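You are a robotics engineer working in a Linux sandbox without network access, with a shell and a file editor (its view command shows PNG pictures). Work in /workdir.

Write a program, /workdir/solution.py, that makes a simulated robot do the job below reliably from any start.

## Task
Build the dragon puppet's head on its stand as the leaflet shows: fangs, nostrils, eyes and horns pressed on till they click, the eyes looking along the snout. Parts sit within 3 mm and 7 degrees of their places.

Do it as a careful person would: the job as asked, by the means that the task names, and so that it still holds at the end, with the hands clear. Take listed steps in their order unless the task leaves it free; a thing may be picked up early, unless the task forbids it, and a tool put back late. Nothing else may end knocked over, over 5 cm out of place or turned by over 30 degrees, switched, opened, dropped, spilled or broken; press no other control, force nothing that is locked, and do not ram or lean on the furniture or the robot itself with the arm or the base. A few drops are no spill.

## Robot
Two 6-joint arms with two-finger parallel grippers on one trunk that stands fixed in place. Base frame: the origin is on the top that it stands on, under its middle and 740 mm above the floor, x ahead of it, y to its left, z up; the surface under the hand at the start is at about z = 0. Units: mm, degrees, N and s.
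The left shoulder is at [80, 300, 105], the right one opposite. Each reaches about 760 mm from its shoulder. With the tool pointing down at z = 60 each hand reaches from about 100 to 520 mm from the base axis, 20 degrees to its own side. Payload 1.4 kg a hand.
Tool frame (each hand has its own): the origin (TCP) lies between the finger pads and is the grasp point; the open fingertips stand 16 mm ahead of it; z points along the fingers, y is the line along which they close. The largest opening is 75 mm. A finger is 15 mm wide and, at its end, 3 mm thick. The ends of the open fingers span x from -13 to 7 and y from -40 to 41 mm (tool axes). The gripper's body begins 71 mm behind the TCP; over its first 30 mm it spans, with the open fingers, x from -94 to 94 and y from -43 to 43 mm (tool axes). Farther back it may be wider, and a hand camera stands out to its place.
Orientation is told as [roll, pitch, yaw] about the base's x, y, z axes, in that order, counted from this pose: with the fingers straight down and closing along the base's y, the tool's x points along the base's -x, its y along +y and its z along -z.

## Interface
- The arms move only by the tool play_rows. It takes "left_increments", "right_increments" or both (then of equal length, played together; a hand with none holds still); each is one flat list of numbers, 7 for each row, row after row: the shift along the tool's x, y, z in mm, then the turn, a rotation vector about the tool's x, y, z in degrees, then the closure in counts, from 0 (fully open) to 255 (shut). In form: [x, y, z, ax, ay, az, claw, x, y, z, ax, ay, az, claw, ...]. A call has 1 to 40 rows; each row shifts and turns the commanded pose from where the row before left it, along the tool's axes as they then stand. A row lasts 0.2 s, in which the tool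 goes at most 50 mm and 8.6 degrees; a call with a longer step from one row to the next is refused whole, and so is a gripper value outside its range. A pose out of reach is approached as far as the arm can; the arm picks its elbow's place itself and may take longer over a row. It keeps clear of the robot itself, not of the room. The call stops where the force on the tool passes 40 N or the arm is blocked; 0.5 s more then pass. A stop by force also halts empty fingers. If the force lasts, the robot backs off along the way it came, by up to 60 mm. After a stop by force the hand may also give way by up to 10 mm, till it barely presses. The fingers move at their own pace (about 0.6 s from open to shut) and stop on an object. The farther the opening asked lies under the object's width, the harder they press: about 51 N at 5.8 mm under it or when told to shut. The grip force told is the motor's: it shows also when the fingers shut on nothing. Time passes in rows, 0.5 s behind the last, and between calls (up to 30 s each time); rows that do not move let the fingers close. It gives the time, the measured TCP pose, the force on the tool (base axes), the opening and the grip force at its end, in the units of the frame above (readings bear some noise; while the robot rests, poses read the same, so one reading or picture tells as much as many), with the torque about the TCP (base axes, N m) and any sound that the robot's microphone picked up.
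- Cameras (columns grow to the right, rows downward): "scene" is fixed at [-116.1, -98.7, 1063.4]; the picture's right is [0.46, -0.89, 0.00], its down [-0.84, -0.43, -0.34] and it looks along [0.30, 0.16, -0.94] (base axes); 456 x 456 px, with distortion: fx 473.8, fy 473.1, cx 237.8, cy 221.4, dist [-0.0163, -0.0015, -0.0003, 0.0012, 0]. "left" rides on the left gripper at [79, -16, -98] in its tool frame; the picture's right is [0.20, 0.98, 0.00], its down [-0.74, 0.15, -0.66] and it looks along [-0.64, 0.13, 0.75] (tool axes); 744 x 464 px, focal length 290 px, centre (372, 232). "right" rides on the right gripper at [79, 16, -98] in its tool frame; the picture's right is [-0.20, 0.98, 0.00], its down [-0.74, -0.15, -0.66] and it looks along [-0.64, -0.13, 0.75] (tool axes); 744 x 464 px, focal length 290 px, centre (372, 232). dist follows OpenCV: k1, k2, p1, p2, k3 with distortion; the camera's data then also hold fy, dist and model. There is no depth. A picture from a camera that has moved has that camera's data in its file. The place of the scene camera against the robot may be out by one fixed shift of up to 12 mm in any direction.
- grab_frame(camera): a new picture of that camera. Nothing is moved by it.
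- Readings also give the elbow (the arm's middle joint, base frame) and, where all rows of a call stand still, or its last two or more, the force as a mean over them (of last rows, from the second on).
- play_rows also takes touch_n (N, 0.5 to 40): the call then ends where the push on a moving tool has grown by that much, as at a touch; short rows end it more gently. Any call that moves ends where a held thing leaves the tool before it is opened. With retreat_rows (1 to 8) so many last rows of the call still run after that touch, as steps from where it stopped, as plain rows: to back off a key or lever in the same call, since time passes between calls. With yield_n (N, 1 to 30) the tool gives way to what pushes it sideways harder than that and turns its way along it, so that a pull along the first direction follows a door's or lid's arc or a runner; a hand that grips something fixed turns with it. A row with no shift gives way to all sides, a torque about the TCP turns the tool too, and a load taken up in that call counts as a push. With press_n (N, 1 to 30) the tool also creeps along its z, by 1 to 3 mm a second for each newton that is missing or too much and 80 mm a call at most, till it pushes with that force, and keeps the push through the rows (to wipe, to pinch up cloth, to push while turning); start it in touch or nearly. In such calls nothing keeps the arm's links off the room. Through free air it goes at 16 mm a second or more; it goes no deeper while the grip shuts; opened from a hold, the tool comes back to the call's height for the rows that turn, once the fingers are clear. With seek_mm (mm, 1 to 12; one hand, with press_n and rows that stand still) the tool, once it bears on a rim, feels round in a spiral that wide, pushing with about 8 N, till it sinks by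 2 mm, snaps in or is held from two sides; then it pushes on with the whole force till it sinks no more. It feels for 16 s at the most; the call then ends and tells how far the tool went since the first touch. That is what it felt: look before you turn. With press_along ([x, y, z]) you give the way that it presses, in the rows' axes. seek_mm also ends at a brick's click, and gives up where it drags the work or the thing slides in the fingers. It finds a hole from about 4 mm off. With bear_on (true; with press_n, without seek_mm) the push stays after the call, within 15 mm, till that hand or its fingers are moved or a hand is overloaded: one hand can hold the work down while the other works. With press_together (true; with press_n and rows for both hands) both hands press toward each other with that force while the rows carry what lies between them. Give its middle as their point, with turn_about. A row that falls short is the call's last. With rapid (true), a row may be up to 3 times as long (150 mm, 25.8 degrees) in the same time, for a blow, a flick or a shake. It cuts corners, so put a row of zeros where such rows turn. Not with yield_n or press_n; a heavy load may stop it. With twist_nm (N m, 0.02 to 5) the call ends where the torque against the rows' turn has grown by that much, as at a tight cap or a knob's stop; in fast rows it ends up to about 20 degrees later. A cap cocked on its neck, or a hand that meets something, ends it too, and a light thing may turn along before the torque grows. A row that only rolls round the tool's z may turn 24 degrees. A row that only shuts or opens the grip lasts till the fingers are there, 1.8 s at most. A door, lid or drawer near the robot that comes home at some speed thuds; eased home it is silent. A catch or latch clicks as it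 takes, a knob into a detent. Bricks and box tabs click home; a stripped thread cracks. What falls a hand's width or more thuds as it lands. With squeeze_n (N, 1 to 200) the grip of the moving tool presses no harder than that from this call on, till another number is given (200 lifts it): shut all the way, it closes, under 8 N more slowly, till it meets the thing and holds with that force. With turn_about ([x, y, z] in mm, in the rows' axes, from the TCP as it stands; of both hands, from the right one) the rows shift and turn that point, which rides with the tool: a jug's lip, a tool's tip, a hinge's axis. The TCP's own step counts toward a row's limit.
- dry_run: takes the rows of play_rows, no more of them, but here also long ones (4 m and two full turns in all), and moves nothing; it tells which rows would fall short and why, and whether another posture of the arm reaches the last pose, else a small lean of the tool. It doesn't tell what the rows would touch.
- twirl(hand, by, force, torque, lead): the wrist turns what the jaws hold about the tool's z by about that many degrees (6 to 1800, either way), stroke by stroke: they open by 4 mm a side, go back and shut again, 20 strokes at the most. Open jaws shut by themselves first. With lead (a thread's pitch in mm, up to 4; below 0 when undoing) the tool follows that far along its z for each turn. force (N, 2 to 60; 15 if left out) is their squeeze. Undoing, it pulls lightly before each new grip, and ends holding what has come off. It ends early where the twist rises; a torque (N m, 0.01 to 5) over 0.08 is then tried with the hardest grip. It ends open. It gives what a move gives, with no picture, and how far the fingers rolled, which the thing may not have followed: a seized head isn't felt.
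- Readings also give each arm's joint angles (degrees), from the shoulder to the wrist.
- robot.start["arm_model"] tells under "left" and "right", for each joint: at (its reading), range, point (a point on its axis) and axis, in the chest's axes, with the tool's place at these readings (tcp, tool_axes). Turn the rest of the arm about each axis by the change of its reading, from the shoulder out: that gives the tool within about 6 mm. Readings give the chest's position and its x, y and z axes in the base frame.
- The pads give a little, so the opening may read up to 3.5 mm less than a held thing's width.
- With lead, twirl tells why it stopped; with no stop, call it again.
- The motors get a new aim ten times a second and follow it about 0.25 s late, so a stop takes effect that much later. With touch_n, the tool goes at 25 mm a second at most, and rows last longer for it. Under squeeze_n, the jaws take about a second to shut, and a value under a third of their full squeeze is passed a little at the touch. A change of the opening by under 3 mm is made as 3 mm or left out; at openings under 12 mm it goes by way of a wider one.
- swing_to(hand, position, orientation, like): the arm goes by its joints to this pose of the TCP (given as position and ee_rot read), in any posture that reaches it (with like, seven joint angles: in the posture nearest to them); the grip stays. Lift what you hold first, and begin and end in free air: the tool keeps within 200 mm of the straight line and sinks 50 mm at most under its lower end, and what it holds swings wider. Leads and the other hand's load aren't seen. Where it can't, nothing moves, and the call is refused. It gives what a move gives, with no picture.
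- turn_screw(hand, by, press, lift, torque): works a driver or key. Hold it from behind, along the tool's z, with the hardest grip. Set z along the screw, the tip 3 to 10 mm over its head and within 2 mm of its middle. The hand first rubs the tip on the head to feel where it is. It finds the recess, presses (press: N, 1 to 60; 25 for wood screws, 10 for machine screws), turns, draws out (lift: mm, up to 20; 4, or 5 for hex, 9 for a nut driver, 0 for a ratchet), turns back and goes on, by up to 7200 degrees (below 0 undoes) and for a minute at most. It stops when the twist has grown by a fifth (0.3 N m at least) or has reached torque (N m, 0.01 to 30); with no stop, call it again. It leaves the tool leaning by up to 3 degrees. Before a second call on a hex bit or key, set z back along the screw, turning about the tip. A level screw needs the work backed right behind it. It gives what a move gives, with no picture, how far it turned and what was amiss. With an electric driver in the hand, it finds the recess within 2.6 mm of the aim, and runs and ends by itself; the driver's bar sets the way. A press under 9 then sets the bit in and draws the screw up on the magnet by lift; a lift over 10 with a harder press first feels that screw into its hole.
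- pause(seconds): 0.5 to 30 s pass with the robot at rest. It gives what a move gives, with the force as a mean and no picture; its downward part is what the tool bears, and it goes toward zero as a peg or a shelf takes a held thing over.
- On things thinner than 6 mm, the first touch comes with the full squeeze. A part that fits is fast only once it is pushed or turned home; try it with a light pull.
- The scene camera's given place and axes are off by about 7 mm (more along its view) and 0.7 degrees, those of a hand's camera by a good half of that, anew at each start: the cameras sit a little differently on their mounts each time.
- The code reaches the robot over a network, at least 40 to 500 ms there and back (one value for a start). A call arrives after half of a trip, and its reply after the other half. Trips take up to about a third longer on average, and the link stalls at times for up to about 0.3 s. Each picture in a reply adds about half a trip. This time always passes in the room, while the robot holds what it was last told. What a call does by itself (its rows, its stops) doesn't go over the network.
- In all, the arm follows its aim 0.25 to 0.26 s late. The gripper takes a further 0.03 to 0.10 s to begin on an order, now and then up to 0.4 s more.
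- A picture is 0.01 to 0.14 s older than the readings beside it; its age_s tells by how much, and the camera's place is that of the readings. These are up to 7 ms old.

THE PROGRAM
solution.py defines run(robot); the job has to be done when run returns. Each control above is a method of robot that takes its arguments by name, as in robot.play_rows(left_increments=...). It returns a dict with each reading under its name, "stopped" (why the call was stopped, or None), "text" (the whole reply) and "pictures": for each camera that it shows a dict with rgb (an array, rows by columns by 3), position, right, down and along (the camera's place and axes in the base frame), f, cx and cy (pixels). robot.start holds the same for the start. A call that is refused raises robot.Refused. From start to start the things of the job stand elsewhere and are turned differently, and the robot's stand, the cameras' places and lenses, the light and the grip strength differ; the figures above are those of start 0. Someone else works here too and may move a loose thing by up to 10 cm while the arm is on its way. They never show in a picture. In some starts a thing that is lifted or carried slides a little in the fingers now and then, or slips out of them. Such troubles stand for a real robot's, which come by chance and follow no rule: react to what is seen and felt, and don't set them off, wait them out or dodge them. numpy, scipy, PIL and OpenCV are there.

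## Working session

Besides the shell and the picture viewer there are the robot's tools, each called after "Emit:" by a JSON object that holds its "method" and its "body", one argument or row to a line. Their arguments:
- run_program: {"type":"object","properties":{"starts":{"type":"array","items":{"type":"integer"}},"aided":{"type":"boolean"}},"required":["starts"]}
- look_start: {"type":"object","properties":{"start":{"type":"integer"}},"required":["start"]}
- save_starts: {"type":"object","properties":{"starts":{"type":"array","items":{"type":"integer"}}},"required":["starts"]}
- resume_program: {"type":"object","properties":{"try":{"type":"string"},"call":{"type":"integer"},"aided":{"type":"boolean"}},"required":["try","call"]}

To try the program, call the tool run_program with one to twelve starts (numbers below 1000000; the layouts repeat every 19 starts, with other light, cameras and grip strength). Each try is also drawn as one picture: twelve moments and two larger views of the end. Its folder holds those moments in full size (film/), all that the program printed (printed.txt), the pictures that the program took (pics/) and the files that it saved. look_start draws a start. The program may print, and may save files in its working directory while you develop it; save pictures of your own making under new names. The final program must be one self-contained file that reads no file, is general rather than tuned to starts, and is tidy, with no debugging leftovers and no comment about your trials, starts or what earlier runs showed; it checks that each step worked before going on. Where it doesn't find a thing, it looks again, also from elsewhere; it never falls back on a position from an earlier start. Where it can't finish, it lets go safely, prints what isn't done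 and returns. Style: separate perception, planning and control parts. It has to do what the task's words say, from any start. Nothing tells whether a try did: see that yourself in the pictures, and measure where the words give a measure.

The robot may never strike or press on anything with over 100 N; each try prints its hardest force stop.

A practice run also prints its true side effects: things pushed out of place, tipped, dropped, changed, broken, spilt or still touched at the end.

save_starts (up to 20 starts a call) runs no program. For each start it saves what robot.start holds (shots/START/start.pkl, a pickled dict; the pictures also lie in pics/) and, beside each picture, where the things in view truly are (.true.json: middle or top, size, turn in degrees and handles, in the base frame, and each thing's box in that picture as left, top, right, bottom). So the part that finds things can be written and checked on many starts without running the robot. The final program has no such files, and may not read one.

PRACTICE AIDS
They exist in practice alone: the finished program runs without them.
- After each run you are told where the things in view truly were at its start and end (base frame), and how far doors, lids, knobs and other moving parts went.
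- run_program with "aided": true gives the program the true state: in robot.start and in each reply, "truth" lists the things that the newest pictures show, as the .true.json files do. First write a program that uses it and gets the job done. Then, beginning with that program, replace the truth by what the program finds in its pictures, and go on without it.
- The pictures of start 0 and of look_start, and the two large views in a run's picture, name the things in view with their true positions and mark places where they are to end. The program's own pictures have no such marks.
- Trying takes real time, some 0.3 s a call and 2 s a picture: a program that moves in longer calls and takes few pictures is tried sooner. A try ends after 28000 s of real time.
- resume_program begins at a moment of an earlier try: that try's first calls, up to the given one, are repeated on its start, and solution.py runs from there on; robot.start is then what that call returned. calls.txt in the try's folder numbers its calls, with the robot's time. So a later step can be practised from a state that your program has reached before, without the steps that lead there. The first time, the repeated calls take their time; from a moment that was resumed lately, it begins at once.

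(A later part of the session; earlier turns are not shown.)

```bash
cd /workdir && awk 'length>122 {print FILENAME":"FNR":"$0}' src/*.py | grep -v 'print("' | cut -c5-; grep -n -B3 -A3 '^SNOUT' src/c_kit.py
```

```text
c_kit.py:80:    hulls += [Hull([(x, y, z) for x, z in ((14, low), (28 - 0.7 * (low - 39), low), (28 - 0.7 * (high - 39), high), (14, high))
c_kit.py:121:                    [hole(circle(2.7, x, count=16), 9.1, "red") for x in (-48.3, 6.7)] + [bore("red", x) for x in (-48.3, 6.7)]),
c_kit.py:213:    "skull": [Zone(Y, 56.0, patch((-75, -15), 0, (22, 52)), 110, 0), Zone(Y, 56.0, patch((-115, 10), 0, (22, 52)), 110, 1),
c_kit.py:214:              Zone(Z, 39.7, patch((-80, -5), (-23, 23), 37.2), 90, 0.5), Zone(Z, 21.8, patch((35, 95), (-22, 22), 28.1), 90, 1)],
c_kit.py:224:              Zone(Y, 4.0, np.vstack([patch((-27, 27), 0, (1, 21)), patch((16, 22), 0, (23, 27)), patch((-22, -16), 0, (23, 27))]), 45, 0.7),
c_kit.py:233:SHOULDERS = {"tongue": 0, "fang": 0, "pin": 46.8, "nostril": 0, "eye": 0, "horn": 0, "crest": 9.6, "ear": 9.6, "frill": 9.6}
d_fitting.py:92:        return true_joints - self.bend(*self.loading(true_joints - self.offsets.value - self.sag.value * weight_torques(self.side, true_joints), headings))
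d_fitting.py:257:        own = next((k for k, (shape, other) in enumerate(placed) if shape is body.shape and np.array_equal(other, frame)), None)
d_fitting.py:258:        shown = ~hidden(camera[:3, 3], np.vstack([lifted + aside, lifted - aside]), placed, own, np.tile(owner, 2)).reshape(2, -1).any(0)
d_fitting.py:292:        self.offsets = steps[best + two] + np.clip(0.5 * (low - high) / np.minimum(low - 2 * mid + high, -1e-6), -0.6, 0.6)
d_search.py:70:    beside = [around[(around @ up > (shape.points @ up).min()) & (shape.outside(around - 2.2 * cell * up) > 0.3 * cell)][:80]
d_search.py:126:        if not rivals or wanted and score > 0.55 * options[0][0] and all(unlikeness(kind, frame, o) > 0.25 for o in rivals):
d_search.py:173:    body.merit = max(agreement(found), share - 0.24) + 0.03 * (body.pose()[2, 2] > 0.9) - 0.03 * np.clip(astray - 2.5, 0, 5)
e_world.py:215:        adjust(views, [self.stand] + self.bases(), [self.stand.frame.error] + [view.tool.play for view in views], WIDE_SEARCH)
e_world.py:254:        """Looks how a part sits on its seat, and tells whether it shows there. Where it has to click, the sound decides."""
e_world.py:304:        return [body for body, merit in zip(small, merits) if merit < 0.12 or body.kind == "pin" or body.kind in PLATES and merit < 0.3]
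e_world.py:336:        others = [body for body in self.things() + self.blocks if body is not without and body.kind not in ("table", "mat")]
e_world.py:339:        weights = np.array([np.exp(np.minimum(room, 65) / 12 - (each / 90) ** 2 - 1.5 * (spots[:, 2] == 0)) * (room > 12) + 1e-30
e_world.py:385:        return self.cells(TABLE_BEYOND[0], MAT_HALF[0] + 110, TABLE_BEYOND[2] + 20, TABLE_BEYOND[3] - 20, spacing) * [1, 1, 0]
e_world.py:449:            for unknown in [view.tool.play for view in views] + [u for e in astray for u in e.unknowns if u is not e.seating]:
e_world.py:461:        """Looks among the cells for the parts that are not accounted for. Where a near look found nothing, it asks more."""
e_world.py:475:        self.furniture[1].frame.nominal = pose(None, np.mean([errors.footing.value[3:] for errors in self.errors.values()], 0))
e_world.py:482:            self.landmarks += discover(self.witnesses(views), {kind: 1}, self.on_mat(8) * [1, 1, 0], self.ground, self.stands_on_mat)
f_space.py:219:    return (local[..., 2] > 40) & (np.abs(across) < 1.2) & (down > -0.74) & (down < np.maximum(-0.2, np.abs(across) - 0.62))
f_space.py:233:    worth = in_open_view(cameras, cells) * (unit(sight)[..., 2] > 0.5) * np.clip(2.6 - 1.6 * norm(sight) / distances[1], 0, 1)
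f_space.py:290:        gains.append(gain(View(BLANK, 290.0, (372, 232), Frame(camera)), placed + [(body.shape, body.pose()) for body in hand]))
g_grasping.py:13:HAND_CORNERS = np.array([(104, 0, -93), (104, 0, -126), (-60, 0, -38)] + [(x, y, -66) for x in (-97, -45, 7) for y in (-46, 46)])
g_grasping.py:83:    return pose(frames_along(frame[:3, 2], towards), frame[:3, 3]) @ poses(turns_about(Z, np.arange(0, 360, step)), np.zeros(3))
g_grasping.py:139:                    costs[todo] += np.where((room > self.least) & reachable(joints, 1.5 if self.least > 0 else -1.5), drawback, np.inf)
g_grasping.py:212:    others = Space(None, [other for other in space.bodies if other.kind != "table" and (other.kind != "mat" or not floor)])
g_grasping.py:215:    drawbacks = np.where((rooms[1:] > np.minimum(rooms[0] - 0.3, 5)).all(0) & (ground(centre + 1.5 * NUDGE * ways) == floor),
g_grasping.py:222:    behind = np.where(in_lane, ways @ (centre - points).T, 0).max(1) + np.ptp(tips @ ways[..., None], axis=1)[:, 0] / 2 + 2.5
g_grasping.py:227:    costs = drawbacks[index] + 4 * (heights - floor) / (points[:, 2].max() - floor) + 3 * (axes[:, :, 2] * ways).sum(1) ** 2
g_grasping.py:317:                                      0.9 if body else -0.3, -0.5 * PUSH * goal[:3, 2]) for each, space in self.spaces.items()}
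g_grasping.py:323:            self.grips = Grips(*(np.array([field]) for field in held.grip._replace(tools=inverse(held.in_hand()), costs=0.0)))
g_grasping.py:337:        return [carry for side in self.picking if self.may_seat for carry in self.carries(side, self.seating[side], "seat")]
g_grasping.py:409:                self.pick_from(self.start @ [turned_about(np.eye(4), turn(s * roll * X), self.body.shape.centre) for s in (1, -1)])
g_grasping.py:420:        options = [(side, *nudge) for side, space in self.spaces.items() for nudge in plan_nudge(space, self.body, self.world.ground)]
g_grasping.py:428:        as_held = [resting(self.kind, up, RANDOM.uniform(0, 360), spot) for spot in self.world.free_spots(self.kind, None, 200)]
g_grasping.py:440:            stations = [Station(space, goals, 0 * Z, 0.9, -3 * PUSH * up)] + [Station(space, starts, 0 * Z)] * bool(self.body.spin)
g_grasping.py:456:            return plan_poke(Space(space.errors, space.bodies + arm), apply(self.world.base(self.seat).pose(), spots), -Z, HOLD_DOWN)
h_control.py:11:    """The robot, with the newest readings of both arms. clicked tells whether the part in work was last heard to click on."""
h_control.py:103:        aims = np.clip(np.vstack([aims] + [aims[-1]] * rest), JOINT_LOW - [0, 0, 12, 0, 6, 0], JOINT_HIGH + [0, 0, 0, 0, 6, 0])
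i_job.py:111:        """Takes the strain out of an arm and opens its fingers, by spare at most. A plate tips easily, so the squeeze is eased first."""
i_job.py:218:        on_tool, at_ease = apply(inverse(start), point), self.world.tool(arm).readings_for(shifted(start, to_go * way)[None])[0]
227-    "frill": [Zone(Y, 4.0, patch((-14, 14), 0, (25, 57)), 70, 0), Zone(Y, 4.0, patch((-42, 42), 0, (15, 39)), 70, 1),
228-              Zone(X, 35.8, patch(0, (-1, 1), (1, 9)), 10, 1)],
229-}
230:SNOUT = Zone(Y, 50.4, patch((45, 100), 0, (22, 36)), 60, 0)
231-
232-# The height in a part that comes level with the face of its seat.
233-SHOULDERS = {"tongue": 0, "fang": 0, "pin": 46.8, "nostril": 0, "eye": 0, "horn": 0, "crest": 9.6, "ear": 9.6, "frill": 9.6}
```

```bash
cd /workdir && cat src/h_control.py; cat devlog.py; cat sub.py
```

```text
# ======================================================================
# Control
# ======================================================================

STICTION = np.array([0.07, 0.13, 0.13, 0.1, 0.1, 0.1])


class Rig:
    """The robot, with the newest readings of both arms. clicked tells whether the part in work was last heard to click on."""

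    def __init__(self, robot):
        self.robot, self.clicked = robot, False
        self.arms = {side: Arm(self, side, robot.start) for side in SIDES}

    def ask(self, control, **arguments):
        try:
            return getattr(self.robot, control)(**arguments)
        except self.robot.Refused as refusal:
            raise Trouble(f"{control} was refused: {refusal}") from refusal

    def call(self, control, **arguments):
        reply = self.ask(control, **arguments)
        for arm in self.arms.values():
            arm.read(reply)
        heard = str(reply.get("heard"))
        self.clicked = (self.clicked or "snap" in heard) and "pop" not in heard
        return reply

    def picture(self, camera):
        return self.ask("grab_frame", camera=camera)["pictures"][camera]


class Friction:
    """How far each joint stays behind its aim: by a droop and, against the way that it moves, by stiction."""

    def __init__(self):
        self.state = np.c_[np.zeros(6), STICTION]
        self.covariance = np.tile(np.diag([0.6, 0.04]) ** 2, (6, 1, 1))

    def lag(self, ways):
        return self.state[:, 0] + ways * self.state[:, 1]

    def doubt(self, spread):
        self.covariance += np.diag([spread, 0.01]) ** 2

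    def learn(self, ways, lags):
        rows = np.c_[np.abs(ways), ways]
        spread = (self.covariance * rows[:, None]).sum(-1)
        gain = spread / ((rows * spread).sum(1) + (STICTION * 0.8) ** 2)[:, None]
        self.state += gain * (lags - self.lag(ways))[:, None]
        self.state = np.clip(self.state, [-2.5, 0.02], [2.5, 0.8])
        self.covariance -= gain[:, :, None] * spread[:, None]


def ways_of(steps, least):
    return np.sign(steps) * (np.abs(steps) > least)


class Arm:
    """One arm, driven by its joint angles. aim is where the motors were last told to go."""

    def __init__(self, rig, side, start):
        self.rig, self.side = rig, side
        self.turned_at, self.headings, self.claw = read_joints(start, side), np.zeros(6), 0.0
        self.idle_forces = collections.deque([5.0] * 3, 41)
        self.read(start)
        self.start_afresh()

    def start_afresh(self):
        self.aim, self.friction = self.joints.copy(), Friction()

    def read(self, reply):
        self.opening, self.force = reply[self.side + "_opening"], np.array(reply[self.side + "_contact_force"])
        self.joints = read_joints(reply, self.side)
        step = self.joints - self.turned_at
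        moved = np.abs(step) > 0.07
        self.headings = np.where(moved, np.clip(self.headings + step / 0.12, -1, 1), self.headings)
        self.turned_at = np.where(moved, self.joints, self.turned_at)

    def strain(self):
        """By how much (N) the force on the tool passes what the joints' friction explains."""
        return norm(self.force) - 2.8 - 1.5 * np.median(self.idle_forces)

    def short_of(self, joints):
        """How far (mm, degrees) the tool is from where other joint angles would put it."""
        return np.array(gap(*forward(self.side, np.array([self.joints, joints]))[0]))

    def increments(self, aims):
        """The argument with the rows that take the arm's aim through some more."""
        tools = forward(self.side, np.vstack([self.aim, aims]))[0]
        steps = np.linalg.inv(tools[:-1]) @ tools[1:]
        rows = np.c_[steps[:, :3, 3], turn_vector(steps), np.full(len(steps), self.claw)]
        return {self.side + "_increments": rows.ravel().tolist()}

    def may_go(self, joints):
        """Whether the robot would let the arm go straight to a posture."""
        return "fall short" not in self.rig.ask("dry_run", **self.increments(joints + self.friction.lag(0.0)))["text"]

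    def play(self, aims, rest=0, **options):
        """Sends one row for each aim, then rows at rest. A stop leaves the aim about where the arm is."""
        aims = np.clip(np.vstack([aims] + [aims[-1]] * rest), JOINT_LOW - [0, 0, 12, 0, 6, 0], JOINT_HIGH + [0, 0, 0, 0, 6, 0])
        for first in range(0, len(aims), 40):
            sent = np.vstack([self.aim, aims[first:first + 40]])
            reply = self.rig.call("play_rows", **self.increments(sent[1:]), **options)
            self.aim = sent[-1]
            if reply["stopped"]:
                for arm in self.rig.arms.values():
                    if arm is self or arm.side in reply["stopped"]:
                        arm.start_afresh()
                raise Blocked(f"the {self.side} arm was stopped: {reply['stopped']}")
            if "out of reach" in reply["text"]:
                self.cut_short(sent, reply["text"])
                raise OutOfReach(f"a pose is out of the {self.side} arm's reach")

    def cut_short(self, sent, text):
        """Finds the aim anew after a row has fallen short. If the arm pushes, the aim still lies beyond it."""
        told = re.search(r"out of reach.*?row (\d+).*?short by ([\d.]+) mm", text)
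        if not told or self.strain() < 0:
            return self.start_afresh()
        before, meant = row = sent[int(told[1]) - 1:][:2]
        self.aim = meant + (before - meant) * min(float(told[2]) / (gap(*forward(self.side, row)[0])[0] + 1e-6), 1)

    def paced(self, start, end, step, easing=0.0):
        """Aims from start to end, at most step (mm) apart and closer near the ends."""
        fine = between(start, end, 2.0)
        tools = forward(self.side, fine)[0]
        relative = np.linalg.inv(tools[:-1]) @ tools[1:]
        length = np.max([norm(relative[:, :3, 3]), norm(turn_vector(relative)) * 5.5,
                         stretch(fine[:-1], fine[1:]) * 0.6], 0) + 1e-9
        along = np.cumsum(length) - length / 2
        pace = np.minimum(step, 4 + easing * np.minimum(along, along[-1] - along)) if easing else step
        clock = np.r_[0, np.cumsum(length / pace)]
        shares = np.interp(np.linspace(0, clock[-1], math.ceil(clock[-1]) + 1)[1:], clock, np.linspace(0, 1, len(fine)))
        return start + (end - start) * shares[:, None]

    def arrive(self, path, ways, doubt):
        """Ends a move through free air: learns how the joints lag, or backs off if the arm has met something."""
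        self.idle_forces.append(norm(self.force))
        if self.strain() > (1.5 if self.short_of(path[-1])[0] > 3.5 else 5.0):
            trail = np.vstack([between(a, b, 6.0) for a, b in zip(path, path[1:])])
            back = trail[max(np.argmin(stretch(trail, self.joints)) - 4, 0)]
            self.play(self.paced(self.aim, back + self.friction.lag(0.0), 10.0), rest=2)
            raise Blocked(f"the {self.side} arm has met something")
        self.friction.doubt(doubt)
        if self.strain() < 0:
            self.friction.learn(ways, self.aim - self.joints)
            # Short rows that the robot cuts to keep clear of itself go untold, and leave the true aim behind.
            if (self.short_of(self.aim) > [10.5, 1.6]).any():
                self.start_afresh()

    def follow(self, path, step=42.0):
        """Goes along the corners of a path of the joints and comes to rest."""
        ways = ways_of(np.diff(path, axis=0), 0.4)
        corners = [self.aim] + [joints + self.friction.lag(way) for joints, way in zip(path[1:], ways)]
        self.play(np.vstack([self.paced(a, b, step, 0.7) for a, b in zip(corners, corners[1:])]), rest=2)
        self.headings = np.where(ways[-1] != 0, ways[-1], self.headings)
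        self.arrive(path, ways[-1], 0.3)

    def glide(self, path, free=True):
        """Goes through closely spaced postures, making up for friction. Unless it is free, it may touch things."""
        start = anchor = self.joints
        ways, aims = np.zeros(6), []
        for joints in path:
            moving = np.abs(joints - anchor) > 0.03
            ways, anchor = np.where(moving, np.sign(joints - anchor), ways), np.where(moving, joints, anchor)
            aims.append(joints + self.friction.lag(ways))
        self.play(np.vstack([self.paced(self.aim, aims[0], 10.0), *aims[1:]]), rest=3)
        if free:
            self.arrive([start, *path], ways, 0.04 + 0.002 * stretch(start, path[-1]))

    def settle(self, joints, within):
        """Corrects till the tool is within so many mm of where these joints put it."""
        for _ in range(3):
            now, goal = forward(self.side, np.array([self.joints, joints]))[0]
            if self.strain() > 0 or norm((goal - now)[:3, 3] * [1, 1, 0.5]) < within and gap(now, goal)[1] < 0.3 + within:
                return
            self.glide(between(self.joints, joints, 3.0)[1:])
        if self.strain() < 0 and (self.short_of(joints) > [4.5, 2.0]).any():
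            self.start_afresh()
            raise OutOfReach(f"the {self.side} arm is held back")

    def push(self, joints, beyond):
        """Aims beyond a posture, so that the soft joints push. Its rows are long enough to be told of if they are cut."""
        self.play(self.paced(self.aim, joints + beyond + self.friction.lag(np.tanh(beyond / 0.3)), 11.0), rest=2)

    def relax(self, joints):
        self.push(joints, np.zeros(6))

    def holds(self, width):
        return max(width - 4.5, 1.0) < self.opening < width + 2.0

    def grip(self, opening, squeeze=200):
        self.claw = float(np.clip(255 * (1 - opening / FULL_OPENING), 0, 255))
        self.play(self.aim[None], rest=2, squeeze_n=squeeze)


import pickle,io,base64,zlib,os,traceback,time
np.set_printoptions(suppress=True,linewidth=190,precision=2)
class Recorder:
    def __init__(s,robot,n=0): s._r=robot; s.start=robot.start; s.Refused=robot.Refused; s.log=[]; s.n=n
    def __getattr__(s,name):
        f=getattr(s._r,name)
        def g(**k):
            d=f(**k); s.n+=1; s.log.append((name,k,{a:(b if a!='pictures' else {c:{x:y for x,y in p.items() if x!='rgb'} for c,p in b.items()}) for a,b in d.items()})); return d
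        return g
def _named():
    d={k:v for k,v in globals().items() if isinstance(v,(type,Shape))}
    d.update({'S'+k:v for k,v in SHAPES.items()}); d.update({f'T{k}':v for k,v in enumerate(SEATS)}); return d
def dump_state(b,extra=None):
    ids={id(v):k for k,v in _named().items()}; ids[id(b.rig.robot)]='robot'
    class P(pickle.Pickler):
        def persistent_id(s,o): return ids.get(id(o))
    f=io.BytesIO(); P(f).dump((b,extra,b.rig.robot.n,RANDOM.bit_generator.state)); return zlib.compress(f.getvalue())
def load_state(data,robot):
    d=_named(); d['robot']=robot
    class U(pickle.Unpickler):
        def persistent_load(s,k): return d[k]
    b,extra,n,rs=U(io.BytesIO(zlib.decompress(data))).load(); robot.n=n; RANDOM.bit_generator.state=rs; return b,extra
def checkpoint(b,name,extra=None): open(f'ck_{b.rig.robot.n}_{name}.bin','wb').write(dump_state(b,extra))
def overlay(view,found,centre,r,s,text=''):
    im=(255*(np.clip(view.image,0,255)/255.)**.7).astype(np.uint8)[:,:,::-1]
    c=np.clip(np.round(centre),r,view.size-r).astype(int); im=cv2.resize(im[c[1]-r:c[1]+r,c[0]-r:c[0]+r],(s,s),interpolation=cv2.INTER_CUBIC); k=s/(2*r)
    for o in found:
        if o.view is not view: continue
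        px=view.project(apply(o.body.pose(),o.local))[0]
        for u,t,a in zip(px,o.trust,o.agreeing()):
            cv2.circle(im,tuple(np.round(((u-c+r+.5)*k-.5)*4).astype(int)),3,(0,255,0) if a else (0,255,255) if t>0 else (0,0,255),-1,cv2.LINE_AA,2)
    im=np.ascontiguousarray(im[::-1,::-1]); cv2.putText(im,text,(3,12),0,.42,(255,255,255),1,cv2.LINE_AA); return im
def say(b,*a): print(f'[{b.rig.robot.n}]',*a)
def instrument(b):
    fit=World.fit
    def f(w,views,bodies,*a,**k):
        found=fit(w,views,bodies,*a,**k); n=b.rig.robot.n
        for i,v in enumerate(views):
            if not hasattr(v,'shown'): v.shown=n,i
            if v.shown[0]!=n or not v.loads+bodies: continue
            t=(v.loads+bodies)[0]; px,d=v.project(t.centre()); r=int(np.clip(v.focal/max(d,30)*(t.shape.radius*1.1+14),40,230))
            ag=' '.join(f'{o.body.kind[:3]}{agreement([o])*100:.0f}' for o in found if o.view is v and o.body.kind!='finger')
            cv2.imwrite(f'ov_{n:04d}_{v.shown[1]}.jpg',overlay(v,found,px,r,330,f'{n} {v.tool.errors.side[0]} {ag}'))
        return found
    World.fit=f
def begin(robot):
    r=Recorder(robot)
    if 'STATE' in globals(): b,extra=load_state(base64.b64decode(STATE),r)
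    else: b,extra=Builder(r),None
    instrument(b); return b,extra
def guarded(f):
    def run(robot):
        b,extra=begin(robot); t=time.process_time()
        try: f(b,extra)
        except Exception: print(traceback.format_exc()[-900:]); print(b.rig.robot.log[-1][2]['text'][:600] if b.rig.robot.log else '')
        finally:
            checkpoint(b,'end'); pickle.dump(b.rig.robot.log,open('log.pkl','wb')); print('cpu',round(time.process_time()-t),'calls',b.rig.robot.n)
    return run
def sub(f,a,b,c=1):
    f='src/'+f if '/' not in f and f[1]=='_' else f
    s=open(f).read(); assert a in s,(f,a[:60]); open(f,'w').write(s.replace(a,b) if c==0 else s.replace(a,b,c))
def cut(f,a,b,new):
    "replace from start marker a up to (not including) marker b"
    f='src/'+f if '/' not in f and f[1]=='_' else f
    s=open(f).read(); i=s.index(a); j=s.index(b,i+1) if b else len(s); open(f,'w').write(s[:i]+new+s[j:])
```

```bash
cd /workdir && for spec in c_kit.py:78,82 c_kit.py:119,122 c_kit.py:205,228 d_fitting.py:88,92 d_fitting.py:255,259 d_fitting.py:290,293 d_search.py:68,71 d_search.py:124,127 d_search.py:172,173 f_space.py:216,219 f_space.py:232,234 f_space.py:288,291 g_grasping.py:12,13 g_grasping.py:81,83 g_grasping.py:136,140 g_grasping.py:210,228 g_grasping.py:314,324 g_grasping.py:335,337 g_grasping.py:405,456; do f=${spec%%:*}; r=${spec##*:}; echo "--$spec"; sed -n ${r}p src/$f; done
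```

```text
--c_kit.py:78,82
             Hull(slab(0, 123.8, 25.2, 17.2, SNOUT_TOP, 4, 19.1, 2.8, 2.2), "green"),
             Hull(block(-116.3, -83.7, -14.9, 14.9, 0, 18), "wood")]
    hulls += [Hull([(x, y, z) for x, z in ((14, low), (28 - 0.7 * (low - 39), low), (28 - 0.7 * (high - 39), high), (14, high))
                    for y in (-19, 19)]) for low, high in ((39, 42), (42, 46), (46, 50), (50, 56))]
    hulls += pegs(NOSTRIL_PEGS, SNOUT_TOP, 7.0) + pegs(EYE_PEGS + HORN_PEGS, SKULL_TOP, 6.8)
--c_kit.py:119,122
    "skull": skull_shape(),
    "tongue": Shape([Hull(slab(-61.7, 61.7, 7.9, 0, 9.1, 2, 7.4, 0.6, 0.6), "red")],
                    [hole(circle(2.7, x, count=16), 9.1, "red") for x in (-48.3, 6.7)] + [bore("red", x) for x in (-48.3, 6.7)]),
    "fang": Shape([Hull(lathe([(6, 0), (6, 9), (4.4, 13.1), (1.2, 17.9)]), "white")], [bore("white")]),
--c_kit.py:205,228


# Where a part may be gripped: along which of its axes the fingers close, its width
# there, the points midway between the pads, how many of them make a firm grip, and what speaks against the place.
Zone = collections.namedtuple("Zone", "across width points enough drawback")
ZONES = {
    "jaw": [Zone(Y, 52.0, patch((-45, 5), 0, (4, 36)), 110, 0), Zone(Y, 52.0, patch((-110, 0), 0, (4, 36)), 110, 1),
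            Zone(Z, 38.2, patch((-70, 3), (-21, 21), 19.1), 90, 0.5)],
    "skull": [Zone(Y, 56.0, patch((-75, -15), 0, (22, 52)), 110, 0), Zone(Y, 56.0, patch((-115, 10), 0, (22, 52)), 110, 1),
              Zone(Z, 39.7, patch((-80, -5), (-23, 23), 37.2), 90, 0.5), Zone(Z, 21.8, patch((35, 95), (-22, 22), 28.1), 90, 1)],
    "tongue": [Zone(Y, 15.8, patch((-14, 14), 0, (1, 8)), 26, 0), Zone(Y, 15.8, patch((-58, 50), 0, (1, 8)), 22, 1.5),
               Zone(Z, 9.1, patch((-55, 50), (-7, 7), 4.55), 30, 1)],
    "fang": [Zone(Y, 12.0, patch(0, 0, (0.5, 9)), 4, 0), Zone(Z, 17.9, patch((-0.5, 0.5), (-0.5, 0.5), 9), 4, 3)],
    "pin": [Zone(Y, 15.8, patch(0, 0, (47.5, 61.5)), 5, 0), Zone(Y, 5.0, patch(0, 0, (8, 44)), 6, 1),
            Zone(Z, 62.5, patch((-0.5, 0.5), (-0.5, 0.5), 31.2), 4, 4)],
    "nostril": [Zone(Y, 15.8, patch(0, 0, (2.5, 8.8)), 4, 0), Zone(Z, 12.0, patch((-3, 3), (-3, 3), 6), 18, 1.5)],
    "eye": [Zone(Y, 23.8, patch(0, 0, (10.6, 18.6)), 6, 0)],
    "horn": [Zone(Y, 16.0, patch(0, 0, (1, 15.6)), 5.5, 0)],
    "crest": [Zone(Y, 4.0, np.vstack([patch((-14, 14), 0, (11, 21)), patch((-3, 3), 0, (23, 31))]), 45, 0),
              Zone(Y, 4.0, np.vstack([patch((-27, 27), 0, (1, 21)), patch((16, 22), 0, (23, 27)), patch((-22, -16), 0, (23, 27))]), 45, 0.7),
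              Zone(X, 56.0, patch(0, (-1, 1), (1, 21)), 9, 1)],
    "ear": [Zone(Y, 4.0, patch((-8, 8), 0, (16, 38)), 50, 0), Zone(X, 27.8, patch(0, (-1, 1), (21, 27)), 8, 1)],
    "frill": [Zone(Y, 4.0, patch((-14, 14), 0, (25, 57)), 70, 0), Zone(Y, 4.0, patch((-42, 42), 0, (15, 39)), 70, 1),
              Zone(X, 35.8, patch(0, (-1, 1), (1, 9)), 10, 1)],
--d_fitting.py:88,92

    def joints_for(self, tools, headings=0.0):
        """The readings at which the tool truly has these poses."""
        true_joints = backward(self.side, inverse(self.ground.pose()) @ tools @ pose(None, -self.flange.value))
        return true_joints - self.bend(*self.loading(true_joints - self.offsets.value - self.sag.value * weight_torques(self.side, true_joints), headings))
--d_fitting.py:255,259
        lifted = points + 1.2 * unit(camera[:3, 3] - points)
        aside = outward * (1.6 * depth / view.focal * (owner < len(body.shape.hulls)))[:, None]
        own = next((k for k, (shape, other) in enumerate(placed) if shape is body.shape and np.array_equal(other, frame)), None)
        shown = ~hidden(camera[:3, 3], np.vstack([lifted + aside, lifted - aside]), placed, own, np.tile(owner, 2)).reshape(2, -1).any(0)
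        self.local, self.pixels = local[shown], pixels[shown]
--d_fitting.py:290,293
        rows = np.arange(len(best))
        low, mid, high = (strength[rows, best + two + k * one] for k in (-1, 0, 1))
        self.offsets = steps[best + two] + np.clip(0.5 * (low - high) / np.minimum(low - 2 * mid + high, -1e-6), -0.6, 0.6)
        self.trust = np.where(quality[rows, best] > 0.12, quality[rows, best], 0)
--d_search.py:68,71
    around = np.vstack([skin + 1.7 * cell * unit(RANDOM.normal(size=skin.shape)) for _ in range(8)])
    around = RANDOM.permutation(around[shape.outside(around) > 1.1 * cell])[:500]
    beside = [around[(around @ up > (shape.points @ up).min()) & (shape.outside(around - 2.2 * cell * up) > 0.3 * cell)][:80]
              for up in LOOKS[kind].ups]
--d_search.py:124,127
        rivals = alike if len(ups) <= 5 or number == 0 else [other for _, other in chosen]
        wanted = len(alike) < 3 if kind in BASES and number == 0 else len(chosen) < 7 and len(alike) < 2
        if not rivals or wanted and score > 0.55 * options[0][0] and all(unlikeness(kind, frame, o) > 0.25 for o in rivals):
            chosen.append((number, frame))
--d_search.py:172,173
    astray = min(abs(afloat(body, ground) - lift) for lift in LOOKS[body.kind].lifts)
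    body.merit = max(agreement(found), share - 0.24) + 0.03 * (body.pose()[2, 2] > 0.9) - 0.03 * np.clip(astray - 2.5, 0, 5)
--f_space.py:216,219
    """For each camera and point, whether it lies in the part of the picture that the hand leaves open."""
    local = (points - cameras[:, None, :3, 3]) @ cameras[:, :3, :3]
    across, down = (local[..., k] / np.maximum(local[..., 2], 1) for k in (0, 1))
    return (local[..., 2] > 40) & (np.abs(across) < 1.2) & (down > -0.74) & (down < np.maximum(-0.2, np.abs(across) - 0.62))
--f_space.py:232,234
    sight = cameras[:, None, :3, 3] - cells
    worth = in_open_view(cameras, cells) * (unit(sight)[..., 2] > 0.5) * np.clip(2.6 - 1.6 * norm(sight) / distances[1], 0, 1)
    placed = [(body.shape, body.pose()) for body in seen_from]
--f_space.py:288,291
    for camera in cameras[clear]:
        hand = hand_bodies(Frame(camera @ inverse(errors.mount)), opening)
        gains.append(gain(View(BLANK, 290.0, (372, 232), Frame(camera)), placed + [(body.shape, body.pose()) for body in hand]))
    postures = []
--g_grasping.py:12,13
GOOD_ENOUGH, STOPOVER, HANDOVER = 4.5, 2.0, 4.0
HAND_CORNERS = np.array([(104, 0, -93), (104, 0, -126), (-60, 0, -38)] + [(x, y, -66) for x in (-97, -45, 7) for y in (-46, 46)])
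--g_grasping.py:81,83
        return frame @ np.array(sameness(kind))
    towards = Z if abs(frame[2, 2]) < 0.95 else X
    return pose(frames_along(frame[:3, 2], towards), frame[:3, 3]) @ poses(turns_about(Z, np.arange(0, 360, step)), np.zeros(3))
--g_grasping.py:136,140
                    joints = self.space.errors.joints_for(moved_by(tools, shift)[todo])
                    room = self.space.clearance(joints, width, spare=3.0)
                    drawback = 0.4 * np.exp(-np.maximum(room, 0) / 2) + 1.5 * np.exp((JOINT_LOW[2] - joints[:, 2]) / 6)
                    costs[todo] += np.where((room > self.least) & reachable(joints, 1.5 if self.least > 0 else -1.5), drawback, np.inf)
        return costs
--g_grasping.py:210,228
    points = RANDOM.permutation(points)[:300]
    ways = turns_about(Z, np.arange(0, 360, 10)) @ X
    others = Space(None, [other for other in space.bodies if other.kind != "table" and (other.kind != "mat" or not floor)])
    rooms = np.array([others.distances(points + step * ways[:, None]).min(1) for step in (0, 6, 15, NUDGE)])
    strain = np.min([np.abs(norm((centre + NUDGE * ways - arm_base(side))[:, :2]) - 330) for side in SIDES], 0)
    drawbacks = np.where((rooms[1:] > np.minimum(rooms[0] - 0.3, 5)).all(0) & (ground(centre + 1.5 * NUDGE * ways) == floor),
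                         strain / 15 - np.minimum(rooms[-1], 16) / 2, np.inf)
    index = RANDOM.integers(len(ways), size=count)
    ways, heights = ways[index], RANDOM.uniform(floor + 1, points[:, 2].max() - 1.6, count)
    axes = frames_along(RANDOM.normal(size=(count, 3)) * 0.4 - Z, RANDOM.normal(size=(count, 3)))
    tips = SHUT_TIP @ axes.transpose(0, 2, 1)
    in_lane = (points[:, 2] > heights[:, None]) & (np.abs(np.cross(ways, Z) @ (points - centre).T) < 7)
    behind = np.where(in_lane, ways @ (centre - points).T, 0).max(1) + np.ptp(tips @ ways[..., None], axis=1)[:, 0] / 2 + 2.5
    places = (centre - behind[:, None] * ways - tips.mean(1)) * [1, 1, 0] + (heights - tips[..., 2].min(1))[:, None] * Z
    tools = poses(axes, places)
    stages = [space.errors.joints_for(moved_by(tools, shift))
              for shift in (0 * Z, STANDOFF * Z, 0.3 * NUDGE * ways, NUDGE * ways, NUDGE * ways + STANDOFF * Z)]
    costs = drawbacks[index] + 4 * (heights - floor) / (points[:, 2].max() - floor) + 3 * (axes[:, :, 2] * ways).sum(1) ** 2
    costs[~np.all([reachable(joints) for joints in stages], 0) | ~in_lane.any(1)] = np.inf
--g_grasping.py:314,324
        self.spaces = {each: world.space(each, without=[body]) for each in SIDES}
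        goal = world.seat_pose(seat)
        self.seating = {each: Station(space, alike_poses(self.kind, goal), (seat.depth + APPROACH) * goal[:3, 2],
                                      0.9 if body else -0.3, -0.5 * PUSH * goal[:3, 2]) for each, space in self.spaces.items()}
        if body:
            self.grips, self.start, self.may_seat = grips_on(self.kind), body.pose(), body.sure
            self.pick_from(alike_poses(self.kind, self.start))
        else:
            held = world.held[side]
            self.grips = Grips(*(np.array([field]) for field in held.grip._replace(tools=inverse(held.in_hand()), costs=0.0)))
            self.start, self.may_seat, self.tries = world.tools[side].pose() @ held.in_hand(), held.tries < 2, held.tries
--g_grasping.py:335,337

    def direct(self):
        return [carry for side in self.picking if self.may_seat for carry in self.carries(side, self.seating[side], "seat")]
--g_grasping.py:405,456
        options = self.options()
        for roll in (10, 20) if self.body and self.kind in ("jaw", "skull") else ():
            if not options:
                self.grips = self.grips._replace(openings=np.minimum(self.grips.widths + 12 + 0.6 * roll, FULL_OPENING))
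                self.pick_from(self.start @ [turned_about(np.eye(4), turn(s * roll * X), self.body.shape.centre) for s in (1, -1)])
                options = self.options()
        if not options and not self.body:
            self.may_seat = self.tries < 5
            options = self.direct() or [self.plan_release()]
        if not options:
            raise NoGrip(f"no way to carry the {self.kind}")
        return min(options, key=lambda carry: carry.cost)

    def plan_nudge(self):
        """The arm that best sweeps the body into more room, its tool's pose before that, and the shift."""
        options = [(side, *nudge) for side, space in self.spaces.items() for nudge in plan_nudge(space, self.body, self.world.ground)]
        if not options or afloat(self.body, self.world.ground) < -5:
            raise Trouble(f"no way to get at the {self.kind}")
        return min(options, key=lambda option: option[-1])[:-1]

    def plan_release(self):
        """A carry that puts the held part down anywhere."""
        (side,), up = self.picking, self.start[2, :3]
        as_held = [resting(self.kind, up, RANDOM.uniform(0, 360), spot) for spot in self.world.free_spots(self.kind, None, 200)]
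        for places in (next(self.stopovers()), np.array(as_held)):
            for carry in self.carries(side, Station(self.spaces[side], places, 20 * Z), "ground"):
                return carry
        raise NoWay(f"there is no place to put the {self.kind} down")

    def plan_press(self):
        """A grip in which to set the body right and press it home, such that the other hand can hold the head down."""
        goal = self.world.seat_pose(self.seat)
        options, goals, up = [], alike_poses(self.kind, goal), goal[:3, 2]
        starts = goals @ pose(turn(self.body.spin * Z), self.body.rise * Z)
        for side, space in self.spaces.items():
            stations = [Station(space, goals, 0 * Z, 0.9, -3 * PUSH * up)] + [Station(space, starts, 0 * Z)] * bool(self.body.spin)
            grips, (places, *_) = best_grips(self.grips, stations, 4)
            options += [Carry(side, chosen(grips, k), starts[place], goals[place], grips.costs[k], "seat")
                        for k, place in enumerate(places)]
        for carry in sorted(options, key=lambda carry: carry.cost + RANDOM.random()):
            if self.can_hold_down(carry):
                return carry
        raise Trouble(f"no way to press the {self.kind}")

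    def can_hold_down(self, carry):
        spots, errors = self.world.holding_spots(self.seat), self.spaces[carry.side].errors
        if not len(spots) or not self.seat.clicks:
            return True
        arm = arm_bodies(ToolFrame(errors, errors.joints_for(carry.goal @ carry.grip.tools), 0.0), carry.grip.widths)
        space = self.spaces[OTHER[carry.side]]
        with contextlib.suppress(NoWay):
            return plan_poke(Space(space.errors, space.bodies + arm), apply(self.world.base(self.seat).pose(), spots), -Z, HOLD_DOWN)
```

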